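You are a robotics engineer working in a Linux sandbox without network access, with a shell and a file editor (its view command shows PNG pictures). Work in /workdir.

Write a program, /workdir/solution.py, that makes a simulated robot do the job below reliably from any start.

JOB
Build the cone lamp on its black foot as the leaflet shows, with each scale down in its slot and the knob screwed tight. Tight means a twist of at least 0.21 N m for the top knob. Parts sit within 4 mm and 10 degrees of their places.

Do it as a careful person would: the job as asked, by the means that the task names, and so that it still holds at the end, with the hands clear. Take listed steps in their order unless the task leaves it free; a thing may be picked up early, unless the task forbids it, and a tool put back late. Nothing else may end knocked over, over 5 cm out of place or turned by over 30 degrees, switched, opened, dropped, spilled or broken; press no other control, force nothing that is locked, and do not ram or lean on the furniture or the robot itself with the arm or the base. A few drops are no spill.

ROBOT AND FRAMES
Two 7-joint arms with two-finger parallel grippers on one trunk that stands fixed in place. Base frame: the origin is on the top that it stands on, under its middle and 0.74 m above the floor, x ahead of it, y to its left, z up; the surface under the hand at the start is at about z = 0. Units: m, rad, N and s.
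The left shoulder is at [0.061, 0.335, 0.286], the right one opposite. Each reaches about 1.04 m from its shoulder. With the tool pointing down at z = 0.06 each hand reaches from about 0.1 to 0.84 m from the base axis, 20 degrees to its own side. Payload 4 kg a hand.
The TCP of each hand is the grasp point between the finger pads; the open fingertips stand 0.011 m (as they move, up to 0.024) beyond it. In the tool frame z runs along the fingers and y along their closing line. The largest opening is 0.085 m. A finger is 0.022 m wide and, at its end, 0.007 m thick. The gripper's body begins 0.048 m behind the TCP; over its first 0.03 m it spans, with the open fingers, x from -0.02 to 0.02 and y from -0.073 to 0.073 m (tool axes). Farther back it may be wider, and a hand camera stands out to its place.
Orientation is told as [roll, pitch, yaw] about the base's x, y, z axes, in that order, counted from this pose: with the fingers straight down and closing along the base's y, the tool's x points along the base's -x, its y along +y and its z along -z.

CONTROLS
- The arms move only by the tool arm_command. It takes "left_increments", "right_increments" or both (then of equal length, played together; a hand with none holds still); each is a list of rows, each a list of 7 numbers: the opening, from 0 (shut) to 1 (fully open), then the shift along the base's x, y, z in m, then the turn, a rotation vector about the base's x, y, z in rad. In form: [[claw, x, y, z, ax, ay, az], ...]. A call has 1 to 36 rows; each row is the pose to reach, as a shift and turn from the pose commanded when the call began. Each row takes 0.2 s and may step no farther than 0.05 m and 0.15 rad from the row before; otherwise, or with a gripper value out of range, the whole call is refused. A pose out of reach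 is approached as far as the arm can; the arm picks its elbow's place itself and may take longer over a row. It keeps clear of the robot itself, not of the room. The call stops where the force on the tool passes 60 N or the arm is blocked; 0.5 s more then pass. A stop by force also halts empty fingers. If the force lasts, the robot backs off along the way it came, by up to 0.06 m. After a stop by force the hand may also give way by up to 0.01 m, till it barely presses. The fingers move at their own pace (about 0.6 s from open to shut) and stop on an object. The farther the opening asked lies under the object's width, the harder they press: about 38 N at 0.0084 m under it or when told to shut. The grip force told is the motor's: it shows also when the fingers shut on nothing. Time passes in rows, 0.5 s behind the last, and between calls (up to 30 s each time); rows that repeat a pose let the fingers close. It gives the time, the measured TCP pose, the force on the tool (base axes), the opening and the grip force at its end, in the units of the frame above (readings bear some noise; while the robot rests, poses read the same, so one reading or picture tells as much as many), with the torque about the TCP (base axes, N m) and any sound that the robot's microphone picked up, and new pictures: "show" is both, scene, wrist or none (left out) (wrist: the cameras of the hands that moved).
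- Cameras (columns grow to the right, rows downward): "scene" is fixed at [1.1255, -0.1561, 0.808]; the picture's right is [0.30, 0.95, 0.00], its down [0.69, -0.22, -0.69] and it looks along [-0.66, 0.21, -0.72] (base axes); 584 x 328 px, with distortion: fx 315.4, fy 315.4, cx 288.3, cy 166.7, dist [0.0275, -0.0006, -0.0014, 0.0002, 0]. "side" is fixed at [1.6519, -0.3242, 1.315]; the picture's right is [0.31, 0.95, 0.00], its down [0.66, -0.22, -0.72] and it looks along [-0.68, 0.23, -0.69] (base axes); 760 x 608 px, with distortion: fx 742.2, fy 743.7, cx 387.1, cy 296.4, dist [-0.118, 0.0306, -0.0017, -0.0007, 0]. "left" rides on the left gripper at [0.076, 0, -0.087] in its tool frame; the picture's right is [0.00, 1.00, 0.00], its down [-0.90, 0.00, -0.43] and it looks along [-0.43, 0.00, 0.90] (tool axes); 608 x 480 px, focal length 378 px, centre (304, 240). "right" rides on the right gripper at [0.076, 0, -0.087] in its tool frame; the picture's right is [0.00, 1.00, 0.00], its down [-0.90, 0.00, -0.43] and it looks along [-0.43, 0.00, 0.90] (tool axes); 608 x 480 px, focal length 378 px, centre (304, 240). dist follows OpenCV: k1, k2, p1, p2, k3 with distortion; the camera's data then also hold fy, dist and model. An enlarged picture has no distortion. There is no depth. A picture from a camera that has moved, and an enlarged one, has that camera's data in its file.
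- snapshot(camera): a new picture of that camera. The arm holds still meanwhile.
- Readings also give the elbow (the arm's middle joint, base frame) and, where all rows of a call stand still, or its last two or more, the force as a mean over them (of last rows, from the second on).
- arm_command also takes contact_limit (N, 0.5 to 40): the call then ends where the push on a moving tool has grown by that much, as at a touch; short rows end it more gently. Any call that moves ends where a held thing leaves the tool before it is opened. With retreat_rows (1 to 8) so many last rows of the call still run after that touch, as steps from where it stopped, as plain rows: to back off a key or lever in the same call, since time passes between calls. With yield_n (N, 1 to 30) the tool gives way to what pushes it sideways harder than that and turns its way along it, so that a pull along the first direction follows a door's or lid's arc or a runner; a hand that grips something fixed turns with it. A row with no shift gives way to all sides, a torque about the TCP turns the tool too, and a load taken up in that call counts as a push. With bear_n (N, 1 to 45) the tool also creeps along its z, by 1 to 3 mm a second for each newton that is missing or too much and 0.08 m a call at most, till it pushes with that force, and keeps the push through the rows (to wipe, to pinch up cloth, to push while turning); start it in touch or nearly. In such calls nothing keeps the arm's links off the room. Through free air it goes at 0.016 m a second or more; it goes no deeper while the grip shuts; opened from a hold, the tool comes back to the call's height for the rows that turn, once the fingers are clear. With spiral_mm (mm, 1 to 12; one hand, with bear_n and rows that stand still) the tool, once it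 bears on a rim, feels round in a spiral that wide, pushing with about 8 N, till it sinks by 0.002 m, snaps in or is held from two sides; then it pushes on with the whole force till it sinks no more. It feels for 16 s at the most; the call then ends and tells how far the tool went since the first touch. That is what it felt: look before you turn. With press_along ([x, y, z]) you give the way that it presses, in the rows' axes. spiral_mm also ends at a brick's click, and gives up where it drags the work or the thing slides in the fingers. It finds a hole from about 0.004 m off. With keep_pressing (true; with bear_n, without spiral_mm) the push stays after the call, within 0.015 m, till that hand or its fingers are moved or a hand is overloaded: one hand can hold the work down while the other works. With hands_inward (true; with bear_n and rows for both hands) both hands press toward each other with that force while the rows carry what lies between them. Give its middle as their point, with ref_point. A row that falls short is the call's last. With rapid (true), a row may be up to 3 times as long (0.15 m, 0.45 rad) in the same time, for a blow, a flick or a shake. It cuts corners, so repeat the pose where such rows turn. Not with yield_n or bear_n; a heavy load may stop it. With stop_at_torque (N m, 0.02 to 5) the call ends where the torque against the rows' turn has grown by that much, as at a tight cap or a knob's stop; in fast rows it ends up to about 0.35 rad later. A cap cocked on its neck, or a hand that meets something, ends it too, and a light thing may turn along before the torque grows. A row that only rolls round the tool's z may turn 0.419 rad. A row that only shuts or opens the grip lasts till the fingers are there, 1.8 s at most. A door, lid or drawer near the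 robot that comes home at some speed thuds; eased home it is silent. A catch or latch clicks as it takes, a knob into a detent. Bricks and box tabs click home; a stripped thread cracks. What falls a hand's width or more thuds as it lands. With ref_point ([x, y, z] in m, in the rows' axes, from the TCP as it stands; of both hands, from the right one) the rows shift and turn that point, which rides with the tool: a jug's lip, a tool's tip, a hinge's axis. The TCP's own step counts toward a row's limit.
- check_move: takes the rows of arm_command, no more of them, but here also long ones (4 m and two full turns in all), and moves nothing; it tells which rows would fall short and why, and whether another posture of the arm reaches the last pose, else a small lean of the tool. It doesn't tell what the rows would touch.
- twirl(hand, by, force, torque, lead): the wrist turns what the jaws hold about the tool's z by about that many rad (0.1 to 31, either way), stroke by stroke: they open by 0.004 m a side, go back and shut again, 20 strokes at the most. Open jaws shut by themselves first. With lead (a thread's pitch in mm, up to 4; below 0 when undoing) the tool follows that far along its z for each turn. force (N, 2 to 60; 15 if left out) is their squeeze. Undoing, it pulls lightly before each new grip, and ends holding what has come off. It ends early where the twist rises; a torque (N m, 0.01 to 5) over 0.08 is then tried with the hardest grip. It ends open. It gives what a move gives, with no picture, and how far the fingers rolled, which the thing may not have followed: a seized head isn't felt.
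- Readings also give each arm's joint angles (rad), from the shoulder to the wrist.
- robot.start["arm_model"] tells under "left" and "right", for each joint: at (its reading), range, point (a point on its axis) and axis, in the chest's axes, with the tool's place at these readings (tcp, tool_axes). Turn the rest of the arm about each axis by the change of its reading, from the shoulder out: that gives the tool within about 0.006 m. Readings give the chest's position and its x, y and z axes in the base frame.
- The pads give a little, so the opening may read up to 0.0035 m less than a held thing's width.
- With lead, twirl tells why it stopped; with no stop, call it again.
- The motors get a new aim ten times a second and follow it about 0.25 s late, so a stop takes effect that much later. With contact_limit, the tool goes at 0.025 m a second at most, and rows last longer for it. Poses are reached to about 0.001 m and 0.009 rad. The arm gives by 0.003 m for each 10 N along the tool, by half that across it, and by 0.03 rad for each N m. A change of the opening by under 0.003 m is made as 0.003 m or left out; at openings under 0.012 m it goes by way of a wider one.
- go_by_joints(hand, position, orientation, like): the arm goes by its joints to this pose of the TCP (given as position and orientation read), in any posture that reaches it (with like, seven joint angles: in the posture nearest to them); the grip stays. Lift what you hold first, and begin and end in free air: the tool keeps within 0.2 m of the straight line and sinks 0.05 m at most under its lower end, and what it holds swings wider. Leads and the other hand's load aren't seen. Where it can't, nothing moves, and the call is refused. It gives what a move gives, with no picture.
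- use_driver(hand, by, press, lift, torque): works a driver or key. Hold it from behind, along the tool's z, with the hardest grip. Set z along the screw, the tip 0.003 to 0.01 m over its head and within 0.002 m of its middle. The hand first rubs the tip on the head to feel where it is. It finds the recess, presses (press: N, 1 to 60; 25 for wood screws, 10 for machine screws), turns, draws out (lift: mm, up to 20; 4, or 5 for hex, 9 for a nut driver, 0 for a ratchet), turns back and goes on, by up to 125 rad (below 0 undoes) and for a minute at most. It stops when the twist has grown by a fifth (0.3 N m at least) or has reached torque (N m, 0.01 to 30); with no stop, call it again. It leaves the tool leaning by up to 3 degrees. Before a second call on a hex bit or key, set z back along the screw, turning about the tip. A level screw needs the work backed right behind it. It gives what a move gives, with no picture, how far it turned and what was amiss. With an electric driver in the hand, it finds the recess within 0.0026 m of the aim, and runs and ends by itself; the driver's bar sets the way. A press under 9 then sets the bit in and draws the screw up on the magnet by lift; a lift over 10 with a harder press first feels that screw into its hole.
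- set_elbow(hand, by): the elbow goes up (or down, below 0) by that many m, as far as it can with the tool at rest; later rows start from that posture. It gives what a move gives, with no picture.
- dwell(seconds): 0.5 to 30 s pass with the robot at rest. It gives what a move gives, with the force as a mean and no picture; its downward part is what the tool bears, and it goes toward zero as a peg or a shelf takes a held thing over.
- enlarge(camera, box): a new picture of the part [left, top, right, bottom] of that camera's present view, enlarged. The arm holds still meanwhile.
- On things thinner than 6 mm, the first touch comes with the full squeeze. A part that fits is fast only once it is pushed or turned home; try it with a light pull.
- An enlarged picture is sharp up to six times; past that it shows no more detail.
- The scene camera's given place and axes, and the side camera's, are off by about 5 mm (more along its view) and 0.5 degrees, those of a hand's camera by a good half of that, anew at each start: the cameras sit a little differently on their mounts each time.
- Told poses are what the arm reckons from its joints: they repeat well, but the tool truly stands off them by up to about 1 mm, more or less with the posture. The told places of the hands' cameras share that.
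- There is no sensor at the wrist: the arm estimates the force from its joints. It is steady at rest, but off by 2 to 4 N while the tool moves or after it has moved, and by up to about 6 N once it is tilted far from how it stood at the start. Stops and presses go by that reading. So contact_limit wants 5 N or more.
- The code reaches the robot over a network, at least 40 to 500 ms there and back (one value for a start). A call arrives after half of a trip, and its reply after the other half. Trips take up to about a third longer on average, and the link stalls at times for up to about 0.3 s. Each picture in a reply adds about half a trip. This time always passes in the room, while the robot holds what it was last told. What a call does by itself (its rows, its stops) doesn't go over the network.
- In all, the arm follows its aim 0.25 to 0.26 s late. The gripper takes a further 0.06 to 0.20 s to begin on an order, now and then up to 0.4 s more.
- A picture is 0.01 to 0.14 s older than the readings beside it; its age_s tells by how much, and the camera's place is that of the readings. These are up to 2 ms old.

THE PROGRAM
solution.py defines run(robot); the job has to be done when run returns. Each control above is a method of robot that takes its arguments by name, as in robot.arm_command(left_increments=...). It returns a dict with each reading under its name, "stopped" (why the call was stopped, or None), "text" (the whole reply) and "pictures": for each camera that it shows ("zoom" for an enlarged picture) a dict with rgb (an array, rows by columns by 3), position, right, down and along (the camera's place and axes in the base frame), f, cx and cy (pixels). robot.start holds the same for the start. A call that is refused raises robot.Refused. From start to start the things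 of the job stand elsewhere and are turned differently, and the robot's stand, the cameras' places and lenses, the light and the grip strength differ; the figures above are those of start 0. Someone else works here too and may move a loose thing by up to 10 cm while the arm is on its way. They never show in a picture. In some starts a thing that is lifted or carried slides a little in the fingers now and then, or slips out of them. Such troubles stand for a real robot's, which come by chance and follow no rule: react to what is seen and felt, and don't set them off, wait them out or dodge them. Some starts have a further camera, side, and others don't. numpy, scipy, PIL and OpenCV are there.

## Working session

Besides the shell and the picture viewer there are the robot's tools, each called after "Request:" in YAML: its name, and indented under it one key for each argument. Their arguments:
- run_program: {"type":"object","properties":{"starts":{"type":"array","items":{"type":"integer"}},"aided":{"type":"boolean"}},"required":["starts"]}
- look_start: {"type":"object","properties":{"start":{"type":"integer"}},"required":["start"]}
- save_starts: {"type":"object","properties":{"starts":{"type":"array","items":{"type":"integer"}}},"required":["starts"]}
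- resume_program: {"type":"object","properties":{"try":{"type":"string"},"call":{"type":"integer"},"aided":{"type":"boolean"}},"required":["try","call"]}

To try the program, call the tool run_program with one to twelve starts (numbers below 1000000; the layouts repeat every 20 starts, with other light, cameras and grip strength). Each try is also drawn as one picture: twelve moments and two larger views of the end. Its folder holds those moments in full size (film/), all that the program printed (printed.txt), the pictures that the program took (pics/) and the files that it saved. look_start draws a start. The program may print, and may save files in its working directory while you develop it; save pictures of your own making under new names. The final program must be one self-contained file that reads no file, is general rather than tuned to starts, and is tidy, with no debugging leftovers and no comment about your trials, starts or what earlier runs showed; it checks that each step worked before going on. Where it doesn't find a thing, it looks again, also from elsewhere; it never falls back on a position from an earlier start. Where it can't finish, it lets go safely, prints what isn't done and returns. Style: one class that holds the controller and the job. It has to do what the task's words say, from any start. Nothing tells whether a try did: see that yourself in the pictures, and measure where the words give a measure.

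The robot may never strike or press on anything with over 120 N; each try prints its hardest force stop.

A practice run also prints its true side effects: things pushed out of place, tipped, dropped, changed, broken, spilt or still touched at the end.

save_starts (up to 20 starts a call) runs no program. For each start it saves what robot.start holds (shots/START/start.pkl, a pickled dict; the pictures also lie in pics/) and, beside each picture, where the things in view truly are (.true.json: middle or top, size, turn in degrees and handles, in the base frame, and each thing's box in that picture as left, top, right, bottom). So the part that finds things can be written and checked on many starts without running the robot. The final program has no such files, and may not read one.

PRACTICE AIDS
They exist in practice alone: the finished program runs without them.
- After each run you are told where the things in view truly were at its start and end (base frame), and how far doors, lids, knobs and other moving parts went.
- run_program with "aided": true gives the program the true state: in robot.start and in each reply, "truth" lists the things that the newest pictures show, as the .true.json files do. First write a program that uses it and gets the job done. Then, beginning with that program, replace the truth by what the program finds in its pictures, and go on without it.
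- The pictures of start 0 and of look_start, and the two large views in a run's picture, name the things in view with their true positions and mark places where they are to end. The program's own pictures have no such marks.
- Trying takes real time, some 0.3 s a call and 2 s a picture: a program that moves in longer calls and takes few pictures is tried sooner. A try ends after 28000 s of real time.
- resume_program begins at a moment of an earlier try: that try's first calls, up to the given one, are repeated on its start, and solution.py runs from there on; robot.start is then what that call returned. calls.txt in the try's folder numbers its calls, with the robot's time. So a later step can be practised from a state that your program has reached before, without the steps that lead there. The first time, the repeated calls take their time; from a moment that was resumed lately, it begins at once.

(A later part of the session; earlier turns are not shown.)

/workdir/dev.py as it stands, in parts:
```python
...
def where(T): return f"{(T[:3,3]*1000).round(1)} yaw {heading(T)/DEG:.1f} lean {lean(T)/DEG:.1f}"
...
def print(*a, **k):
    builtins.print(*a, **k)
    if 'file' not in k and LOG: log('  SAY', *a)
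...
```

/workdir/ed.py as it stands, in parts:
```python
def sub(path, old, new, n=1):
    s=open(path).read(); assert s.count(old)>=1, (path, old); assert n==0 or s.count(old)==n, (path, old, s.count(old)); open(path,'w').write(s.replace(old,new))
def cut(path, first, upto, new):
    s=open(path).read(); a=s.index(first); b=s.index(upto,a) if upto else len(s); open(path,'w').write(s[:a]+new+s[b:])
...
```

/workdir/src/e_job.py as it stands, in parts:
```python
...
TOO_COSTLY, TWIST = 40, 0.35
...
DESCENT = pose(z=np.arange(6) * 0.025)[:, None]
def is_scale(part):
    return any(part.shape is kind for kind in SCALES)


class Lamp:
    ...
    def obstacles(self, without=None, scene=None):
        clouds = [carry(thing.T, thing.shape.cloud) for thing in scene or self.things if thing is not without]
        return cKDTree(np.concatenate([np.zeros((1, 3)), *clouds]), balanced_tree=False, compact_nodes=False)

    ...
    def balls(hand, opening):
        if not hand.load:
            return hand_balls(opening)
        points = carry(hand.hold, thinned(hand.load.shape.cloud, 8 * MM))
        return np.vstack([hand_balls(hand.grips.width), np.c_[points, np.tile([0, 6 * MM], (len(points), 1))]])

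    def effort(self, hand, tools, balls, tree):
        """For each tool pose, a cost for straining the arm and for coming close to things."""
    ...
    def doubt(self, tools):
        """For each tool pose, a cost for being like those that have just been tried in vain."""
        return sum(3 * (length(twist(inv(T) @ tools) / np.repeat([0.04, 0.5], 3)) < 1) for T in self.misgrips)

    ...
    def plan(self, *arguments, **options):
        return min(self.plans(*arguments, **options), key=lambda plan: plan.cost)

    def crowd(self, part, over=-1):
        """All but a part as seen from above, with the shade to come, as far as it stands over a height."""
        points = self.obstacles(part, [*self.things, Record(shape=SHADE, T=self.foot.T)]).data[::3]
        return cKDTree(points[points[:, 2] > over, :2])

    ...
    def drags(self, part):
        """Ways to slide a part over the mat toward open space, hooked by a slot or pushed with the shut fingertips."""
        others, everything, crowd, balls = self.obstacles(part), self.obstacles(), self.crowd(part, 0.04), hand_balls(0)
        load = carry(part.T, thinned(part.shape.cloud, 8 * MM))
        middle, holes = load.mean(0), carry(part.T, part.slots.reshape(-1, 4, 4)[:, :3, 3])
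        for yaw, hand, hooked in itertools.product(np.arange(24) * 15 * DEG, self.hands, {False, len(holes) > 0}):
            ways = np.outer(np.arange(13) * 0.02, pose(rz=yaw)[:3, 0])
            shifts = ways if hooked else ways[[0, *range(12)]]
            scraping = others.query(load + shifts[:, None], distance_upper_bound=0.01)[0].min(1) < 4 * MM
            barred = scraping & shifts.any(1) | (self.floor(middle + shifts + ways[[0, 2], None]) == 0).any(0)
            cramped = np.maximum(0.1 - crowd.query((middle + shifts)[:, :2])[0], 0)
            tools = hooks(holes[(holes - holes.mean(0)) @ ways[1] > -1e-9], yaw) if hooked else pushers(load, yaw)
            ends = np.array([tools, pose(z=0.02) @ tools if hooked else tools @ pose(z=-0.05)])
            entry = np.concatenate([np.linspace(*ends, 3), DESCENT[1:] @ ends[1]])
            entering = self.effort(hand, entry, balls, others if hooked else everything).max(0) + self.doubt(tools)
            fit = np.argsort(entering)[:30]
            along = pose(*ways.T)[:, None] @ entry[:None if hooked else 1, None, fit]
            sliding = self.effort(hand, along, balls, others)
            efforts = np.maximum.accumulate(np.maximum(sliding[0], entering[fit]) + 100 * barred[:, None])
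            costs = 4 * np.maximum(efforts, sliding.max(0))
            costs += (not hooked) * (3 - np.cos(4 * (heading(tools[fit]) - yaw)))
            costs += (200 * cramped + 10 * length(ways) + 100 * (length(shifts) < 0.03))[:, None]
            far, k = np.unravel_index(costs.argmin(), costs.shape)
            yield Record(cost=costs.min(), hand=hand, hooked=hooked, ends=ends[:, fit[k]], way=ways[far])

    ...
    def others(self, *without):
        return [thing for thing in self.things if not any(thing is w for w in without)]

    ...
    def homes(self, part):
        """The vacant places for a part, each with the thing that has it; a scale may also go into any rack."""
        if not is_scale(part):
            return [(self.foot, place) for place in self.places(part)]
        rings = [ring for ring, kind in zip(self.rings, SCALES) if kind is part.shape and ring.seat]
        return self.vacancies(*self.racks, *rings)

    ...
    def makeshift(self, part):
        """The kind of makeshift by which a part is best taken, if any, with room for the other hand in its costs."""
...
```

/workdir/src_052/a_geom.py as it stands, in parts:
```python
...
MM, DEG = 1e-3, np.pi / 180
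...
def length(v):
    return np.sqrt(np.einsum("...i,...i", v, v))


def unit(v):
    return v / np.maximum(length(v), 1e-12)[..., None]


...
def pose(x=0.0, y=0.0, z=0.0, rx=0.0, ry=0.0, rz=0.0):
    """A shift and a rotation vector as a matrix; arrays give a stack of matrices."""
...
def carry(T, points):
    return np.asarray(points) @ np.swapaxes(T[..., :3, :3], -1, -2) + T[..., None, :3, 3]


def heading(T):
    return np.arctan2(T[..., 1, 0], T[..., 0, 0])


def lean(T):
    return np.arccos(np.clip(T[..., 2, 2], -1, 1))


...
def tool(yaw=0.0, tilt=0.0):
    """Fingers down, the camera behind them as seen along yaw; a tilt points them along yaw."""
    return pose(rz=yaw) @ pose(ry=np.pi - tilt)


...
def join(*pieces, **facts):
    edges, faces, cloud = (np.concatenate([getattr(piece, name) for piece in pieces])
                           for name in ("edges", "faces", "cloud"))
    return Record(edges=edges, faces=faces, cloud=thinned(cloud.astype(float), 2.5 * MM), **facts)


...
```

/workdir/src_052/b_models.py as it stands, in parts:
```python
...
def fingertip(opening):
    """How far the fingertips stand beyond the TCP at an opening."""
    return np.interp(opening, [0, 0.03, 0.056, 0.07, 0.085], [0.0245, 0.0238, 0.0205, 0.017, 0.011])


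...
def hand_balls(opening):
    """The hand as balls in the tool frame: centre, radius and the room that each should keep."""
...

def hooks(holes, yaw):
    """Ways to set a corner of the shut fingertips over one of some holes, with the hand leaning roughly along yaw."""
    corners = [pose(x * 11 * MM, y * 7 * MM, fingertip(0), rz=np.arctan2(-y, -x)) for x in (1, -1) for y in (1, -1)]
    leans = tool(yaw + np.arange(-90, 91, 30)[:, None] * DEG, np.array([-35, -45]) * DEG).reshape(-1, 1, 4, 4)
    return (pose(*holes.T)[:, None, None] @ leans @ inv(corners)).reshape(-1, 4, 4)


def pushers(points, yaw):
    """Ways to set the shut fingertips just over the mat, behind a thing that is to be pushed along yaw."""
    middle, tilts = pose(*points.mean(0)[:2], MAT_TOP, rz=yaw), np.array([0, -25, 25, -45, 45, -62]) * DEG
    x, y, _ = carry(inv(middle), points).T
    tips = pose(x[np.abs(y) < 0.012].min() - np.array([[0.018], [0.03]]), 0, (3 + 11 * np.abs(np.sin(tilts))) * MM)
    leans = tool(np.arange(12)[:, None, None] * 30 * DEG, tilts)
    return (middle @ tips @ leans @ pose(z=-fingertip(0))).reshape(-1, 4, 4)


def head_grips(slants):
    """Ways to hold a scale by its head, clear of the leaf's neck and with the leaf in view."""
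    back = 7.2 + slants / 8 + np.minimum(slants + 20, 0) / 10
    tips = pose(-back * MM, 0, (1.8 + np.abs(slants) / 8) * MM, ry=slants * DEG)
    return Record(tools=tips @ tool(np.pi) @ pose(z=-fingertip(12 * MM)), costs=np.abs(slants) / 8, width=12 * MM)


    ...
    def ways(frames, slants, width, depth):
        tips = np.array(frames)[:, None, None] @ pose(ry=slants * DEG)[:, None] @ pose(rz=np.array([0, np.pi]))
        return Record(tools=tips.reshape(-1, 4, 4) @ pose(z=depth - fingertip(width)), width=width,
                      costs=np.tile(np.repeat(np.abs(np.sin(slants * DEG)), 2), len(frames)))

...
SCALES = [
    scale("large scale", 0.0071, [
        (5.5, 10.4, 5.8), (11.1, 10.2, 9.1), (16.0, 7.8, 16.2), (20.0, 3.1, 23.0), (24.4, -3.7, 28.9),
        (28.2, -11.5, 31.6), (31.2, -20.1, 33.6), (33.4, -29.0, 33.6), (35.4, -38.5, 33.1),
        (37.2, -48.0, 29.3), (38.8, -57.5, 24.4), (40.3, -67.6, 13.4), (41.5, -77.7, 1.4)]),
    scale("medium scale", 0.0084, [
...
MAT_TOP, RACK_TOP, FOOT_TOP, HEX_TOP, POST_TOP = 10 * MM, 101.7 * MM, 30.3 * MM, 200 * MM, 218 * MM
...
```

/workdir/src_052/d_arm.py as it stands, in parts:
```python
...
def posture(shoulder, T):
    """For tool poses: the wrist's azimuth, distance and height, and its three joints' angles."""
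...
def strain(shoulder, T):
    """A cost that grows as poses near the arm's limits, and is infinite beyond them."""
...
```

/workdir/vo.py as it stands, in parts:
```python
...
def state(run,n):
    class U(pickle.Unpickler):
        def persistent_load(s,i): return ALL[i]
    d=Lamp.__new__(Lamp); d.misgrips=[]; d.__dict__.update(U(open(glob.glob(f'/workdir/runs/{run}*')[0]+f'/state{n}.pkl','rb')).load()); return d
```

View /workdir/v/a.png

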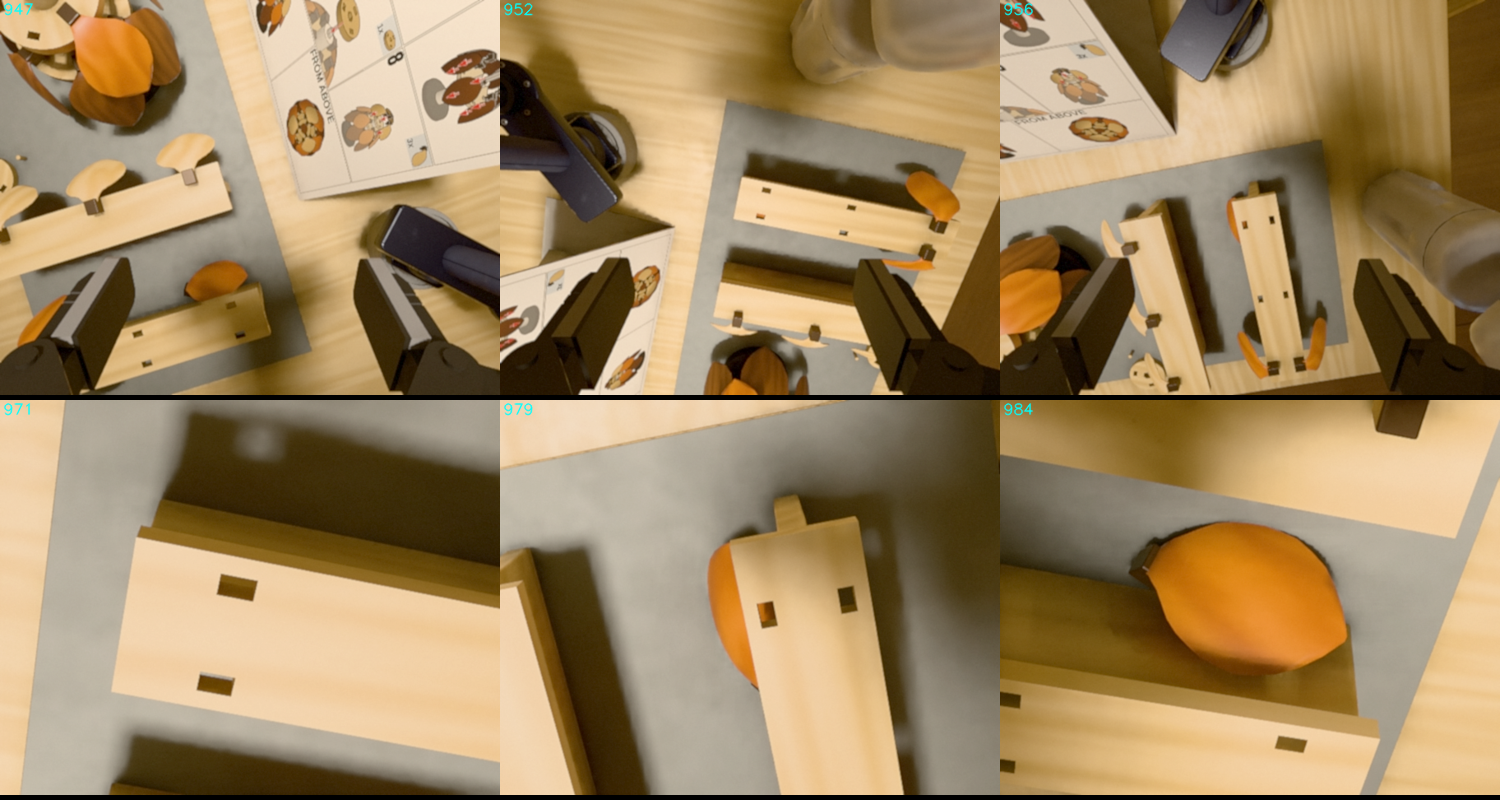

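```bash
cd /workdir; cp -r src src_056; grep -h -E "proof .* scale" runs/05*/log.txt | awk '$NF>0.55' | sed -E 's/ +/ /g; s/proof //; s/\[[-0-9. ]+\] yaw/yaw/' | cut -c1-90 | awk '{k=$1" "int($6/4); if(k!=p)print; p=k}' | head -60; grep -n "def tumbled" -A62 src/c_vision.py; ls runs/051_start125/state*
```

```text
 large scale yaw -169.3 lean 59.1 kit [[-23.6 -86.4 129.5]] moved 0.6 0.67
 large scale yaw -44.0 lean 70.0 kit [[159.6 119.2 15.2]] moved 0.9 0.73
 large scale yaw -44.8 lean 39.5 kit [[349.7 14.4 109.4]] moved 0.7 0.60
 large scale yaw -65.4 lean 71.2 kit [[ 92. -30.1 12.8]] moved 1.8 0.67
 large scale yaw 81.9 lean 139.8 kit [[ 95. -75.8 25.1]] moved 0.6 0.64
 large scale yaw 81.8 lean 140.1 kit [[ 95.1 -76. 25.2]] moved 1.2 0.65
 large scale yaw 81.8 lean 139.9 kit [[ 95. -75.6 25. ]] moved 1.3 0.65
 large scale yaw 82.0 lean 140.1 kit [[ 95.1 -75.7 24.9]] moved 1.6 0.64
 large scale yaw 81.8 lean 139.7 kit [[ 95.1 -75.8 25.1]] moved 0.4 0.65
 large scale yaw 81.0 lean 140.3 kit [[ 95.3 -75.8 24.9]] moved 2.0 0.64
 large scale yaw 81.9 lean 139.9 kit [[ 95.1 -75.8 24.8]] moved 1.0 0.65
 large scale yaw 35.9 lean 70.1 kit [[ 76.6 -32.8 15.1]] moved 0.3 0.68
 large scale yaw 135.1 lean 12.1 kit [[ 308.1 -100.2 105.5]] moved 4.1 0.72
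 medium scale yaw 165.2 lean 141.8 kit [[-216.9 -4. 25.4]] moved 0.5 0.65
 large scale yaw -46.9 lean 0.2 kit [[340.8 99.6 100.7]] moved 2.9 0.69
 medium scale yaw -45.7 lean 27.9 kit [[-305.2 100.7 108. ]] moved 0.8 0.63
 medium scale yaw 131.3 lean 0.9 kit [[-340.8 99.3 101.4]] moved 3.1 0.71
 medium scale yaw 47.2 lean 9.7 kit [[ -1.3 -2.7 169.6]] moved 2.4 0.69
 large scale yaw 107.1 lean 69.9 kit [[185.2 81.3 14.9]] moved 1.5 0.72
 large scale yaw 14.9 lean 0.3 kit [[ 23.4 -0.7 124. ]] moved 1.3 0.70
 small scale yaw 161.7 lean 144.8 kit [[-94.7 93.5 26.1]] moved 0.7 0.70
 large scale yaw -44.3 lean 17.8 kit [[343.4 99.8 106.3]] moved 0.3 0.61
 small scale yaw -102.8 lean 5.2 kit [[ 10.5 -57.1 198. ]] moved 0.9 0.69
 large scale yaw 135.5 lean 70.3 kit [[176.3 61.1 14.7]] moved 0.8 0.71
 medium scale yaw -45.2 lean 0.9 kit [[-308.3 -0.9 101.2]] moved 0.4 0.73
 large scale yaw 15.2 lean 0.4 kit [[ 22.8 -0.1 124.2]] moved 2.5 0.71
 medium scale yaw -43.5 lean 57.7 kit [[-302. -102.4 107.5]] moved 0.6 0.64
 large scale yaw -126.5 lean 90.1 kit [[ 179.5 -132. 27.1]] moved 1.3 0.68
 large scale yaw -135.0 lean 73.6 kit [[ 177.4 -136. 26.9]] moved 0.6 0.65
 medium scale yaw -134.6 lean 0.3 kit [[ 0.5 -75.9 164. ]] moved 2.5 0.73
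 medium scale yaw 104.9 lean 9.0 kit [[-32.4 -21.6 169.3]] moved 0.8 0.68
 small scale yaw -34.4 lean 29.5 kit [[-36.8 82. 17.7]] moved 0.6 0.75
 large scale yaw -44.8 lean 35.3 kit [[345.5 -99.7 106.7]] moved 0.7 0.58
 large scale yaw -60.1 lean 70.4 kit [[ 25.1 126. 14.6]] moved 0.8 0.72
262:def tumbled(shape, views, perches, reach, known, chance):
263-    """Fits of a shape that may lie any way: on the mat within reach of the first perch, or caught on one."""
264-    middle, flips = pose(*shape.cloud.mean(0)), pose(0, 0, 0, *np.pi * np.linalg.eigh(np.cov(shape.cloud.T))[1])
265-    centred, maps = moved(inv(middle), shape), [(view, *unexplained(view, known)) for view in views]
266-    edges = evenly(thinned(centred.edges[~centred.edges[:, 6:12].any(1)], 10 * MM), 36)
267-    lying = any_way(chance, 250000)
268-    lying[:, :2, 3] = chance.normal(perches[0][:2, 3], reach, (len(lying), 2))
269-    lying[:, 2, 3] = MAT_TOP - (lying[:, 2, :3] @ thinned(centred.cloud, 15 * MM).T).min(1)
270-    caught = [T @ pose(*chance.normal(0, (0.008, 0.008, 0.004, 0.2, 0.5, 0.3), (30000, 6)).T) @ middle for T in perches]
271-    fits, screens = [], faces_of(known)
272-    for poses in (lying, np.concatenate(caught)):
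273-        for slack, keep in ((8, 1500), (6, 1200), (5, 800), (4, 600), (3, 400), (2, 300), (1.5, 12)):
274-            poses = poses[np.argsort(-sum(nearness(*seen, edges, poses, slack) for seen in maps))]
275-            kinds = np.round(np.c_[poses[:, :3, 3] / 0.015, 1.5 * poses[:, :3, 0], 1.5 * poses[:, :3, 2]])
276-            best = poses[np.sort(np.unique(kinds, axis=0, return_index=True)[1])[:keep]]
277-            jolts = chance.normal(0, np.repeat([0.5 * MM, 0.016], 3) * slack, (30, len(best), 6))
278-            poses = np.concatenate([best, *(best @ flips[:, None]), *(best @ pose(*np.moveaxis(jolts, -1, 0)))])
279-        fits += [refine(shape, T @ inv(middle), views, np.repeat([5 * MM, 0.1], 3), 3 * MM, screens) for T in best]
280-    taken = cKDTree(np.concatenate([carry(thing.T, thing.shape.cloud) for thing in known]))
281-    return [fit for fit in fits if np.median(taken.query(carry(fit.T, shape.cloud))[0]) > 4 * MM
282-            and plausible(shape, fit.T, views, screens)]
runs/051_start125/state128.pkl
runs/051_start125/state152.pkl
runs/051_start125/state177.pkl
runs/051_start125/state202.pkl
runs/051_start125/state226.pkl
runs/051_start125/state252.pkl
runs/051_start125/state284.pkl
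runs/051_start125/state305.pkl
runs/051_start125/state310.pkl
runs/051_start125/state335.pkl
runs/051_start125/state364.pkl
runs/051_start125/state391.pkl
runs/051_start125/state404.pkl
runs/051_start125/state447.pkl
runs/051_start125/state471.pkl
runs/051_start125/state534.pkl
runs/051_start125/state546.pkl
runs/051_start125/state604.pkl
runs/051_start125/state631.pkl
runs/051_start125/state660.pkl
runs/051_start125/state684.pkl
runs/051_start125/state710.pkl
runs/051_start125/state72.pkl
runs/051_start125/state734.pkl
runs/051_start125/state760.pkl
runs/051_start125/state784.pkl
runs/051_start125/state810.pkl
runs/051_start125/state834.pkl
runs/051_start125/state99.pkl
```

```bash
cd /workdir && cat > rests.py <<'E'
from vo import *
from scipy.spatial import ConvexHull
def rests(shape, w=0.45):
    P=shape.cloud; com=(1-w)*P[P[:,0]>0.012].mean(0)+w*np.array([0.001,0,0.005])
    H=ConvexHull(P); out=[]
    dirs=unit(np.random.default_rng(0).normal(size=(20000,3))); hgt=((com-P[H.vertices])@dirs.T).max(0)
    tree=cKDTree(dirs); nb=tree.query(dirs,60)[1]; nxt=nb[np.arange(len(dirs)),hgt[nb].argmin(1)]
    for _ in range(8): nxt=nxt[nxt]
    for i,c in zip(*np.unique(nxt,return_counts=True)):
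        if c>200:
            up=dirs[i]; ax=np.cross(up,(0,0,1)); R=pose(0,0,0,*(unit(ax)*np.arccos(up[2])))
            long=carry(R,P[[P[:,2].argmin()]])[0]; R=pose(rz=-np.arctan2(long[1],long[0]))@R
            Q=carry(R,P); out.append((c/len(dirs),pose(*-Q.mean(0)[:2],MAT_TOP-Q[:,2].min())@R))
    return sorted(out,key=lambda r:-r[0])
if __name__=='__main__':
    for s in SCALES:
        print(s.name,[(round(c,2),round(lean(T)/DEG),T[2,:3].round(2),round(T[2,3]*1000)) for c,T in rests(s)])
    d=state('051_start125',534)
    for t in d.things: print(t.shape.name,carry(inv(d.kit),t.T[None,:3,3])*1000)
E
python rests.py
```

```text
large scale [(np.float64(0.49), 116, array([-0.9 , -0.01, -0.44]), 30), (np.float64(0.3), 58, array([ 0.85, -0.01,  0.53]), 17), (np.float64(0.21), 59, array([ 0.82, -0.23,  0.52]), 17)]
medium scale [(np.float64(0.5), 131, array([-0.76,  0.07, -0.65]), 29), (np.float64(0.29), 45, array([0.71, 0.01, 0.71]), 18), (np.float64(0.21), 46, array([0.68, 0.21, 0.7 ]), 19)]
small scale [(np.float64(0.48), 29, array([0.48, 0.01, 0.88]), 19), (np.float64(0.26), 143, array([-0.59, -0.06, -0.8 ]), 27), (np.float64(0.25), 144, array([-0.59,  0.05, -0.81]), 27), (np.float64(0.01), 116, array([ 0.36,  0.82, -0.44]), 23)]
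foot [[ -0.46 -40.06   0.  ]]
rack [[325.57   0.   101.7 ]]
large scale [[-22.9  -79.78 126.34]]
large scale [[-23.44  -0.58 126.08]]
large scale [[ 45.47 -40.36 126.51]]
large scale [[ 22.24  -0.56 126.42]]
large scale [[ 22.08 -79.8  126.52]]
large scale [[-46.36 -40.05 126.1 ]]
rack [[-325.57   -0.    101.7 ]]
medium scale [[ 31.22 -58.16 165.73]]
medium scale [[-341.57    0.    101.7 ]]
medium scale [[-341.59 -100.    101.7 ]]
medium scale [[-309.59 -100.    101.7 ]]
medium scale [[-216.94   -3.99   25.38]]
medium scale [[-32.07 -58.04 165.59]]
rack [[-190.19    0.05  101.7 ]]
small scale [[-174.17  -99.95  101.7 ]]
small scale [[-342.58   99.9   101.65]]
small scale [[-174.22  100.05  101.7 ]]
leaflet [[0. 0. 0.]]
peg on the mat [[0. 0. 0.]]
small ring [[-40.17  72.08  10.88]]
knob [[ -89.16 -114.68    7.78]]
sleeve [[ -0.46 -40.06  30.44]]
large ring [[ -0.46 -40.06 116.36]]
medium ring [[ -0.46 -40.06 155.2 ]]
```

```bash
cd /workdir && cat > t60.py <<'E'
from vo import *
import time, multiprocessing as mp
def lying(shape,leanb,yaw,x,y):
    R=pose(ry=leanb*DEG); Q=carry(R,shape.cloud)
    if Q[:,0].mean()<0: R=pose(rz=np.pi)@R
    R=pose(rz=yaw*DEG)@R; Q=carry(R,shape.cloud); c=Q.mean(0)
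    return pose(x-c[0],y-c[1],MAT_TOP-Q[:,2].min())@R
def setup():
    d=state('051_start125',534); part=[s for s in d.scales[1] if not s.seat][0]
    for s in d.scales[1]:
        if s.seat is d.racks[1] and carry(inv(d.kit),s.T[None,:3,3])[0,0]>-.32: d.things=d.others(s)
    return d,part
def job(a):
    d,part=setup(); part.T=d.kit@lying(part.shape,*a)
    if d.obstacles(part).query(carry(part.T,part.shape.cloud))[0].min()<2*MM: return '#'
    goals=np.array([b.T@s for b,s in d.homes(part)])[[0,3,6,-1]]
    if d.plan(part,goals,.02,part.shape.steep_grips).cost<TOO_COSTLY: return 'h'
    m=d.makeshift(part)
    return '.' if not m else 'w' if m.width>.01 else 'p'
if __name__=='__main__':
    t=time.time(); xs=np.arange(-.285,-.22,.015); yaws=range(0,360,30)
    for leanb in (-52,142):
      for y in (-.1,0,.1):
        with mp.Pool(2) as p: r=p.map(job,[(leanb,yaw,x,y) for x in xs for yaw in yaws],1)
        print(leanb,y,'  '.join(''.join(r[i*12:i*12+12]) for i in range(len(xs))),round(time.time()-t),flush=True)
E
timeout 570 python t60.py
```

```text
-52 -0.1 ##..#####..#  ......#.....  w.....w.....  ##....#....#  ############ 14
-52 0 ##..#####..#  w.....#.....  w.....w.....  ##....#....#  ############ 27
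-52 0.1 ##..#####..#  w.....#.....  w.....w.....  ##....#....#  ############ 41
142 -0.1 ##..#####..#  w.....w.....  w.....w.....  #.....#.....  ############ 59
142 0 ##..#####..#  w.....w.....  w.....w.....  #.....#.....  ############ 78
142 0.1 ##..#####..#  pp...pp....p  pp...pp.....  #pp..p#p....  ############ 95
```

```bash
cd /workdir && sed -i 's/for y in (-.1,0,.1):/for y in eval(sys.argv[1]):/' t60.py && timeout 570 python t60.py "(-.17,-.15,-.13,.13,.15,.17,.19)"
```

```text
-52 -0.17 ##.w#w..####  ...w.#..#.##  ..#w###...##  #.ww##.###.#  ############ 9
-52 -0.15 ....##.....#  .w.#.w....#.  .w........#.  .#.#....#...  ####...#.... 28
-52 -0.13 #...####...#  w.....w.....  ww...ww.....  ##....#w....  #####.##.### 45
-52 0.13 ##.w#####h..  w..w..w..h..  w..w..w..h.w  #..w.ww..h.#  ###w.##.#### 61
-52 0.15 w#www..##hh.  w.www.wwhhhw  w.www.w.hhhw  ..wwwww.hhhw  #.www#..hh## 77
-52 0.17 wwwww..hhhhh  w.www.whhhhh  w.www.whhhhh  w.wwwwwhhhhh  ..wwww.hhhhh 91
-52 0.19 wwwwwwhhhhhh  wwwwwwwhhhhh  wwwwwwhhhhhh  wwwwwwwhhhhh  .wwwwwhhhhhh 104
142 -0.17 ..#.##.##...  #..####.####  .#####.#####  .##.#..#####  #.###.###### 111
142 -0.15 .....#.....#  .....w......  .w.......w..  ...#.....w..  #####..#ww.. 134
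142 -0.13 #...####...#  w....ww.....  ww....w.....  #.....#.....  #####.###### 154
142 0.13 ##p.#####..p  ppp.pppp.w.p  ppp..ppp.w.p  ppp..p#p...p  ###.###p.### 172
142 0.15 p#pwppp#wwpp  wppwpppppwpp  pppwpppppwww  pppwpppppwpp  #ppww#pppw## 194
142 0.17 wwwwwppwwwwp  wpwwwpwpwwwp  ppwwwpwpwwww  ppwwwpwpwwww  ppwwwwppwwww 218
142 0.19 wwwwwwwwwwww  wwwwwwwwwwww  wpwwwwwpwwww  wpwwwwwpwwww  ppwwwwppwwww 241
```

```bash
cd /workdir && cat ed.py
cat > t61.py <<'E'
from t60 import *
def setup():
    d=state('051_start125',534); part=[s for s in d.scales[1] if not s.seat][0]
    d.things=d.others(*[s for s in d.scales[1] if s.seat is d.racks[1]])
    s=[s for s in d.scales[2] if s.seat is d.racks[1]][0]; s.seat=d.racks[2]; s.T=s.seat.T@s.seat.slots[1]
    return d,part
def job(a):
    leanb,yaw,side,y=a
    d,part=setup(); T=lying(part.shape,leanb,yaw,0,y); Q=carry(T,part.shape.cloud)[:,0]
    part.T=d.kit@pose(x=[-.3196-Q.min(),-.258,-.1962-Q.max()][side])@T
    b=min(d.drags(part),key=lambda c:c.cost); w=b.way@d.kit[:3,:3]*1000
    return f"{b.cost:3.0f}({w[0]:3.0f},{w[1]:4.0f})" if b.cost<TOO_COSTLY else '      X      '
if __name__=='__main__':
    t=time.time()
    for leanb in (-52,142):
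      for side in (0,1,2):
        for y in (-.1,0,.1):
          with mp.Pool(2) as p: r=p.map(job,[(leanb,yaw,side,y) for yaw in (0,45,90,135,180,270)],1)
          print(f'{leanb} {side} {y:4}',' '.join(r),round(time.time()-t),flush=True)
E
timeout 570 python t61.py
```

```text
def sub(path, old, new, n=1):
    s=open(path).read(); assert s.count(old)>=1, (path, old); assert n==0 or s.count(old)==n, (path, old, s.count(old)); open(path,'w').write(s.replace(old,new))
def cut(path, first, upto, new):
    s=open(path).read(); a=s.index(first); b=s.index(upto,a) if upto else len(s); open(path,'w').write(s[:a]+new+s[b:])
A,B,C,D,E='src/a_geom.py','src/b_models.py','src/c_vision.py','src/d_arm.py','src/e_job.py'
-52 0 -0.1       X             X             X             X             X             X       10
-52 0    0       X             X             X             X             X             X       23
-52 0  0.1  18( 16, -58)  17( 30, -52)  16( 42, -42)  16( 30, -52)  17( 16, -58)  20( 40, -69) 35
-52 1 -0.1  21( -0,  60)  21( -0,  60)  20(-16,  58)  21( -0,  60)  21(-16,  58)  21(-16,  58) 47
-52 1    0  17(  0, -60)  17(  0, -60)  16(  0, -60)  16(  0, -60)  17(  0, -60)  17(  0, -60) 61
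-52 1  0.1  14(  0, -60)  14(  0, -60)  14(  0, -60)  14(  0, -60)  14(  0, -60)  14(  0, -60) 74
-52 2 -0.1       X             X             X             X             X             X       86
-52 2    0       X             X             X             X             X             X       100
-52 2  0.1  16(-16, -58)  16(-30, -52)  17(-42, -42)  17(-30, -52)  18(-30, -52)  17(-30, -52) 112
142 0 -0.1       X             X             X             X             X             X       122
142 0    0       X             X             X             X             X             X       135
142 0  0.1  18( 16, -58)  17( 30, -52)  18( 30, -52)  16( 30, -52)  16( 30, -52)  17( 30, -52) 147
142 1 -0.1  22( -0,  60)  21( -0,  60)  21(-16,  58)  21( -0,  60)  21( -0,  60)  22(-16,  58) 159
142 1    0  16(  0, -60)  17(  0, -60)  17(  0, -60)  17(  0, -60)  17(  0, -60)  16(  0, -60) 173
142 1  0.1  14(  0, -60)  14(  0, -60)  14(  0, -60)  14(  0, -60)  14(  0, -60)  14(  0, -60) 185
142 2 -0.1       X             X             X             X             X             X       197
142 2    0       X             X             X             X             X             X       211
142 2  0.1  17(-30, -52)  16(-30, -52)  16(-42, -42)  17(-30, -52)  18(-21, -77)  18(-42, -42) 224
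```

```bash
cd /workdir && cat > t62.py <<'E'
from t61 import *
d,part=setup(); tree=d.obstacles(part); balls=hand_balls(0)
tilts=np.array([0,-10,10,-15,15,-20,20,-25,25,-30,30,-35,-45,45,-62])*DEG; yaws=np.arange(24)[:,None]*15*DEG
for y in (-.14,-.1,-.05,0,.05,.1):
  row=[]
  for x in (-.308,-.303,-.298,-.29,-.28,-.258,-.236,-.226,-.218,-.213,-.208):
    T=d.kit@pose(x,y,MAT_TOP+(3+11*np.abs(np.sin(tilts)))*MM)@tool(yaws,tilts)@pose(z=-fingertip(0))
    c=d.effort(d.hands[0],T,balls,tree); i,j=np.unravel_index(c.argmin(),c.shape)
    row.append(f"{c.min():4.1f}/{i*15:3d}/{tilts[j]/DEG:3.0f}" if c.min()<40 else '     X      ')
  print(f'{y:5}',' '.join(row))
E
python t62.py
```

```text
-0.14  0.6/165/ 25  1.0/165/ 20  1.0/165/ 20  0.8/165/ 10  0.7/165/ 10  1.0/ 15/-10  4.0/ 15/  0      X            X            X            X      
 -0.1      X            X        2.4/  0/-15  1.7/  0/-10  1.1/ 15/-10  1.2/ 15/  0      X            X            X            X            X      
-0.05      X            X            X        3.8/ 15/-15  1.2/345/-10  1.1/180/  0      X            X            X            X            X      
    0  5.7/  0/-20      X        2.2/  0/-15  1.7/  0/-10  1.0/345/-10  1.1/345/  0      X            X            X            X            X      
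 0.05      X            X        2.1/  0/-15  1.4/  0/-10  0.8/345/-10  0.7/180/  0  4.3/105/-62      X            X            X            X      
  0.1  0.6/240/ 45  0.0/240/ 45  0.1/255/ 45  0.6/ 90/-62  0.1/270/ 45  0.0/270/ 45  0.1/270/ 45  0.4/ 90/-62  0.0/285/ 45  0.0/300/ 45  0.4/300/ 45
```

```bash
cd /workdir && cat src/d_arm.py; cat > t63.py <<'E'
from t61 import *
d,part=setup(); tree=d.obstacles(part); balls=hand_balls(0); print(where(d.kit))
for y in (-.1,-.05,0,.05):
  for yaw,tilt in ((180,-10),(180,-20),(165,-10),(195,-10),(0,10),(0,15)):
    T=d.kit@pose(-.226,y,MAT_TOP+6*MM)@tool(yaw*DEG,tilt*DEG)@pose(z=-fingertip(0))
    g=tree.query(carry(T,balls[:,:3]))[0]-balls[:,3]
    print(y,yaw,tilt,[float(strain(h.shoulder,T).round(1)) for h in d.hands],posture(d.hands[0].shoulder,T),(g.min()*1000).round(1),balls[g.argmin()]*1000)
E
python t63.py
```

```text
# ---------------------------------------------------------------- the arm, with its elbow up

UPPER_ARM, FOREARM, WRIST = 0.421, 0.3143, 0.3095
ARM_BALLS = np.tile([0, 0, 0, 0.05, 0.04], (5, 1))
ELBOW_UP = [0, 0.2, 0, 1.4, 0, 1.6, 0.4]


def forearm_axes(wrist):
    """The forearm's frame for a wrist given from the shoulder as (azimuth, distance, height)."""
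    azimuth, out, up = np.moveaxis(wrist, -1, 0)
    span = np.hypot(out, up)
    bend = np.arccos(np.clip((span ** 2 + FOREARM ** 2 - UPPER_ARM ** 2) / (2 * span * FOREARM), -1, 1))
    return pose(rz=azimuth) @ pose(ry=np.pi / 2 - np.arctan2(up, out) + bend) @ pose(rz=np.pi)


def posture(shoulder, T):
    """For tool poses: the wrist's azimuth, distance and height, and its three joints' angles."""
    x, y, z = np.moveaxis(T[..., :3, 3] - WRIST * T[..., :3, 2] - shoulder, -1, 0)
    wrist = np.stack([np.arctan2(y, x), np.hypot(x, y), z], -1)
    R = np.swapaxes(forearm_axes(wrist), -1, -2)[..., :3, :3] @ T[..., :3, :3]
    joints = [np.arctan2(-R[..., 1, 2], -R[..., 0, 2]), lean(R), np.arctan2(-R[..., 2, 1], R[..., 2, 0])]
    return np.concatenate([wrist, np.stack(joints, -1)], -1)


def tool_pose(shoulder, six):
    azimuth, out, up, swing, bend, roll = np.moveaxis(six, -1, 0)
    return (pose(*shoulder) @ pose(out * np.cos(azimuth), out * np.sin(azimuth), up) @ forearm_axes(six[..., :3])
            @ pose(rz=swing) @ pose(ry=-bend) @ pose(rz=roll) @ pose(z=WRIST))


def arm_points(shoulder, T):
    """For tool poses: five points along the upper arm and the forearm."""
    wrist = T[..., :3, 3] - WRIST * T[..., :3, 2]
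    elbow = wrist - FOREARM * forearm_axes(posture(shoulder, T)[..., :3])[..., :3, 2]
    stops = (shoulder, 0.6), (shoulder, 0.4), (shoulder, 0.2), (wrist, 0), (wrist, 0.4)
    return np.stack([elbow + part * (end - elbow) for end, part in stops], -2)


def strain(shoulder, T):
    """A cost that grows as poses near the arm's limits, and is infinite beyond them."""
    azimuth, out, up, swing, bend, roll = np.moveaxis(posture(shoulder, T), -1, 0)
    span, across = np.hypot(out, up), -np.sign(shoulder[1]) * azimuth
    spare = np.array([(0.722 - span) / 0.03, (span - 0.255) / 0.03, (out - 0.13) / 0.05, (1.97 - bend) / 0.3,
                      (bend - 0.2) / 0.3, (2.0 - np.abs(swing)) / 1.0, (3.13 - np.abs(roll)) / 0.7,
                      (1.25 - across) / 0.4, (across + 0.8) / 0.3])
    return np.where((spare < 0).any(0), np.inf, (np.maximum(1 - spare, 0) ** 2).sum(0))


def between(A, B, part):
    """The pose, or the poses, that part of the straight way from A to B."""
    shift, spin = (np.multiply.outer(v, part) for v in (B[:3, 3] - A[:3, 3], twist(inv(A) @ B)[3:]))
    return pose(*shift) @ A @ pose(0, 0, 0, *spin)


def line(A, B, step=0.04, turn=0.12):
    """Poses along the straight way from A to B, without A."""
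    change = twist(inv(A) @ B)
    count = int(max(norm(change[:3]) / step, norm(change[3:]) / turn)) + 1
    return between(A, B, np.arange(1, count + 1) / count)


def sweep(shoulder, A, B):
    """Poses from A to B along which the wrist's joints turn evenly and the TCP doesn't sag."""
    parts = np.linspace(0, 1, 200)[:, None]
    six = (1 - parts) * posture(shoulder, A) + parts * posture(shoulder, B)
    for _ in range(3):
        six[:, 2] += np.maximum(np.linspace(A[2, 3], B[2, 3], len(six)) - tool_pose(shoulder, six)[:, 2, 3], 0)
    poses = tool_pose(shoulder, six)
    steps = twist(inv(poses[:-1]) @ poses[1:])
    rows = np.cumsum(np.maximum(length(steps[:, :3]) / 0.04, length(steps[:, 3:]) / 0.12))
    return poses[np.searchsorted(rows, np.linspace(0, rows[-1], int(rows[-1]) + 2)[1:] - 1e-9) + 1]
[467.4  -0.3   0. ] yaw -45.0 lean 0.0
-0.1 180 -10 [inf, inf] [-0.99  0.25  0.06  2.2   0.04 -2.4 ] 4.3 [  7. -16. -44.  13.   6.]
-0.1 180 -20 [inf, inf] [-1.05  0.19  0.04  2.94  0.45  3.08] -4.8 [-42.  14. -95.  17.  10.]
-0.1 165 -10 [inf, inf] [-0.93  0.25  0.06 -2.52  0.04  2.64] -2.0 [ 10. -28. -58.  11.   7.]
-0.1 195 -10 [inf, inf] [-1.05  0.25  0.06  1.49  0.09 -2.  ] -2.8 [ 10.  28. -58.  11.   7.]
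-0.1 0 10 [inf, inf] [-0.99  0.25  0.06  2.2   0.04  0.74] -4.4 [ 95.  12. -90.  15.  10.]
-0.1 0 15 [inf, inf] [-1.01  0.22  0.05  2.87  0.22  0.04] -13.1 [ 95.  12. -90.  15.  10.]
-0.05 180 -10 [inf, 1.0] [-0.78  0.24  0.06 -3.13  0.04  3.14] 4.3 [ 10.  -16.8 -58.   11.    7. ]
-0.05 180 -20 [inf, inf] [-0.78  0.18  0.04 -3.14  0.48 -3.14] -4.7 [-42. -14. -95.  17.  10.]
-0.05 165 -10 [inf, 0.9] [-0.72  0.24  0.06 -2.01  0.06  2.34] -2.3 [ 10. -28. -58.  11.   7.]
-0.05 195 -10 [inf, inf] [-0.85  0.24  0.06  2.02  0.06 -2.34] -2.7 [ 10.  28. -58.  11.   7.]
-0.05 0 10 [inf, 1.0] [-0.78  0.24  0.06 -3.13  0.04 -0.01] -4.4 [ 95. -12. -90.  15.  10.]
-0.05 0 15 [inf, inf] [-0.78  0.21  0.05 -3.14  0.24 -0.  ] -14.1 [ 95.  12. -90.  15.  10.]
0 180 -10 [inf, 0.8] [-0.58  0.25  0.06 -2.18  0.04  2.38] 4.3 [ 10.  -16.8 -58.   11.    7. ]
0 180 -20 [inf, inf] [-0.52  0.19  0.04 -2.93  0.45 -3.08] -4.7 [-42.  14. -95.  17.  10.]
0 165 -10 [inf, 0.7] [-0.52  0.25  0.06 -1.48  0.09  1.99] -2.6 [ 10. -28. -58.  11.   7.]
0 195 -10 [inf, 0.8] [-0.64  0.25  0.06  2.53  0.04 -2.65] -2.5 [ 10.  28. -58.  11.   7.]
0 0 10 [inf, 0.8] [-0.58  0.25  0.06 -2.18  0.04 -0.76] -4.3 [ 95. -12. -90.  15.  10.]
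0 0 15 [inf, 1.0] [-0.55  0.22  0.05 -2.87  0.22 -0.04] -12.7 [ 95. -12. -90.  15.  10.]
0.05 180 -10 [inf, 0.6] [-0.39  0.26  0.06 -1.26  0.07  1.65] 4.3 [ 10.   16.8 -58.   11.    7. ]
0.05 180 -20 [inf, inf] [-0.29  0.21  0.04 -2.68  0.38 -3.1 ] -4.7 [-42.  14. -95.  17.  10.]
0.05 165 -10 [inf, 0.6] [-0.34  0.27  0.06 -1.03  0.13  1.72] -2.8 [ 10. -28. -58.  11.   7.]
0.05 195 -10 [inf, 0.7] [-0.45  0.26  0.06 -1.55  0.01  1.62] -2.3 [ 10.  28. -58.  11.   7.]
0.05 0 10 [inf, 0.6] [-0.39  0.26  0.06 -1.26  0.07 -1.49] -4.4 [ 95.  12. -90.  15.  10.]
0.05 0 15 [inf, 0.8] [-0.34  0.24  0.05 -2.51  0.19 -0.2 ] -14.1 [ 95. -12. -90.  15.  10.]
```

```bash
cd /workdir && cat > e60.py <<'E'
from ed import *
sub(B,"middle, tilts = pose(*points.mean(0)[:2], MAT_TOP, rz=yaw), np.array([0, -25, 25, -45, 45, -62]) * DEG","middle, tilts = pose(*points.mean(0)[:2], MAT_TOP, rz=yaw), np.array([0, -8, -14, -25, 25, -45, 45, -62]) * DEG")
sub(E,"""        for yaw, hand, hooked in itertools.product(np.arange(24) * 15 * DEG, self.hands, {False, len(holes) > 0}):""",
"""        yaws, runout = heading(self.kit) + np.arange(24) * 15 * DEG, [0] if is_scale(part) else [0, 2]
        for yaw, hand, hooked in itertools.product(yaws, self.hands, {False, len(holes) > 0}):""")
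sub(E,"ways[[0, 2], None]","ways[runout, None]")
E
python e60.py; timeout 570 python t61.py
```

```text
-52 0 -0.1  21( 21,  77)  20( -0, -80)  30( 31, 116)  28( 26,  97)  20( 16,  58)  32( 36, 135) 12
-52 0    0  26( 21, -77)       X             X        28( 26,  97)  26( 16, -58)       X       29
-52 0  0.1  18( 16, -58)  17( 30, -52)  16( 42, -42)  16( 30, -52)  17( 16, -58)  20( 16, -58) 45
-52 1 -0.1  18( -0, -60)  18( -0, -60)  18( -0, -60)  18( -0, -60)  18( -0, -60)  18( -0, -60) 59
-52 1    0  17( -0, -60)  17( -0, -60)  16( -0, -60)  16( -0, -60)  17( -0, -60)  17( -0, -60) 79
-52 1  0.1  14( -0, -60)  14( -0, -60)  14( -0, -60)  14( -0, -60)  14( -0, -60)  14( -0, -60) 95
-52 2 -0.1       X             X             X             X             X             X       110
-52 2    0  29(-16, -58)       X             X             X        30(-16, -58)       X       129
-52 2  0.1  16(-16, -58)  16(-30, -52)  17(-42, -42)  17(-30, -52)  18(-30, -52)  17(-30, -52) 146
142 0 -0.1  21( 21,  77)  20( -0, -80)  32( 36, 135)  28( 26,  97)  20( 21,  77)  36( 31, 116) 158
142 0    0  26( 21, -77)       X             X             X        26( 21, -77)       X       176
142 0  0.1  18( 16, -58)  17( 30, -52)  18( 30, -52)  16( 30, -52)  16( 30, -52)  17( 30, -52) 192
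142 1 -0.1  18( -0, -60)  18( -0, -60)  18( -0, -60)  18( -0, -60)  18( -0, -60)  18( -0, -60) 206
142 1    0  16( -0, -60)  17( -0, -60)  17( -0, -60)  17( -0, -60)  17( -0, -60)  16( -0, -60) 224
142 1  0.1  14( -0, -60)  14( -0, -60)  14( -0, -60)  14( -0, -60)  14( -0, -60)  14( -0, -60) 240
142 2 -0.1       X             X             X             X             X             X       256
142 2    0  29(-16, -58)       X             X             X        30(-16, -58)       X       276
142 2  0.1  17(-30, -52)  16(-30, -52)  16(-42, -42)  17(-30, -52)  18(-21, -77)  18(-42, -42) 293
```

```bash
cd /workdir && cat > e61.py <<'E'
from ed import *
cut(B,"def hooks(","def head_grips",'''def hooks(holes, yaw):
    """Ways to set a corner of the shut fingertips over one of some holes, with the hand leaning roughly along yaw."""
    corners = [pose(x * 11 * MM, y * 7 * MM, fingertip(0), rz=np.arctan2(-y, -x)) for x in (1, -1) for y in (1, -1)]
    leans = tool(yaw + np.arange(-90, 91, 30)[:, None] * DEG, np.array([-35, -45]) * DEG).reshape(-1, 1, 4, 4)
    tools = (pose(*holes.T)[:, None, None] @ leans @ inv(corners)).reshape(-1, 4, 4)
    return tools, np.zeros(len(tools))


def pushers(points, yaw):
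    """Ways to set the shut fingertips just over the mat behind a thing, best square and central, to push along yaw."""
    middle = pose(*points.mean(0)[:2], MAT_TOP, rz=yaw)
    x, y, _ = carry(inv(middle), points).T
    aside, gap, turn, tilt = np.array(list(itertools.product(
        np.array([0, -0.2, 0.2, -0.4, 0.4]) * np.ptp(y), (0.018, 0.03), np.arange(12) * 30 * DEG,
        np.array([0, -8, -14, -25, 25, -45, 45, -62]) * DEG))).T
    rear = np.where(np.abs(y - aside[:, None]) < 0.012, x, 0).min(1)
    tips = pose(rear - gap, aside, (3 + 11 * np.abs(np.sin(tilt))) * MM)
    return middle @ tips @ tool(turn, tilt) @ pose(z=-fingertip(0)), 3 - np.cos(4 * turn) + 15 * np.abs(aside) / np.ptp(y)


''')
cut(E,"            cramped = np.maximum(0.1 - crowd","            far, k = np.unravel",'''            cramped = np.maximum(0.1 - crowd.query((middle + shifts)[:, None, :2] + around)[0], 0)
            leading = holes[(holes - holes.mean(0)) @ ways[1] > -1e-9] if hooked else None
            tools, awkward = hooks(leading, yaw) if hooked else pushers(load, yaw)
            ends = np.array([tools, pose(z=0.02) @ tools if hooked else tools @ pose(z=-0.05)])
            entry = np.concatenate([np.linspace(*ends, 3), DESCENT[1:] @ ends[1]])
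            entering = self.effort(hand, entry, balls, others if hooked else everything).max(0) + self.doubt(tools)
            fit = np.argsort(4 * entering + awkward)[:60]
            along = pose(*ways.T)[:, None] @ entry[:None if hooked else 1, None, fit]
            sliding = self.effort(hand, along, balls, others)
            efforts = np.maximum.accumulate(np.maximum(sliding[0], entering[fit]) + 100 * barred[:, None])
            costs = 4 * np.maximum(efforts, sliding.max(0)) + awkward[fit]
            costs += (140 * cramped[:, 0] + 90 * cramped.min(1) + 10 * length(ways) + 100 * (length(shifts) < 0.03))[:, None]
''')
sub(E,"        for yaw, hand, hooked in itertools.product(yaws","        around = np.vstack([(0, 0), 0.08 * pose(rz=yaws)[:, :2, 0]])\n        for yaw, hand, hooked in itertools.product(yaws")
E
python e61.py; sed -i 's/for leanb in (-52,142):/for leanb in (-52,):/' t61.py; timeout 570 python t61.py
```

```text
-52 0 -0.1  23( 21,  77)  18( -0, -80)  26( 16, -58)  24( 21, -77)  22( 16, -58)  27( 16, -58) 49
-52 0    0  26( 30, -52)  27( 16, -58)  26( 16, -58)  24( 16,  58)  22( 16, -58)  27( 16,  58) 120
-52 0  0.1  20( 16, -58)  18( 30, -52)  18( 42, -42)  17( 30, -52)  17( 21,  77)  21( 52, -30) 184
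-52 1 -0.1  19( -0, -60)  18( -0, -80)  19( -0, -60)  18( -0, -80)  19( -0, -60)  19( -0, -60) 237
-52 1    0  15(  0, 180)  15( -0, 160)  14(  0, 180)  15( -0, 160)  15(  0, 180)  14(  0, 180) 313
-52 1  0.1  13( -0,  60)  13( -0,  60)  12( -0,  80)  13( -0,  60)  13( -0,  60)  12( -0,  80) 378
-52 2 -0.1  22(-16,  58)  25(-16,  58)       X        26( -0, -60)  25(-16,  58)       X       435
-52 2    0  22(-16,  58)  25(-30,  52)  28(-16, -58)  27(-16, -58)  26(-16,  58)  28(-16, -58) 517
```

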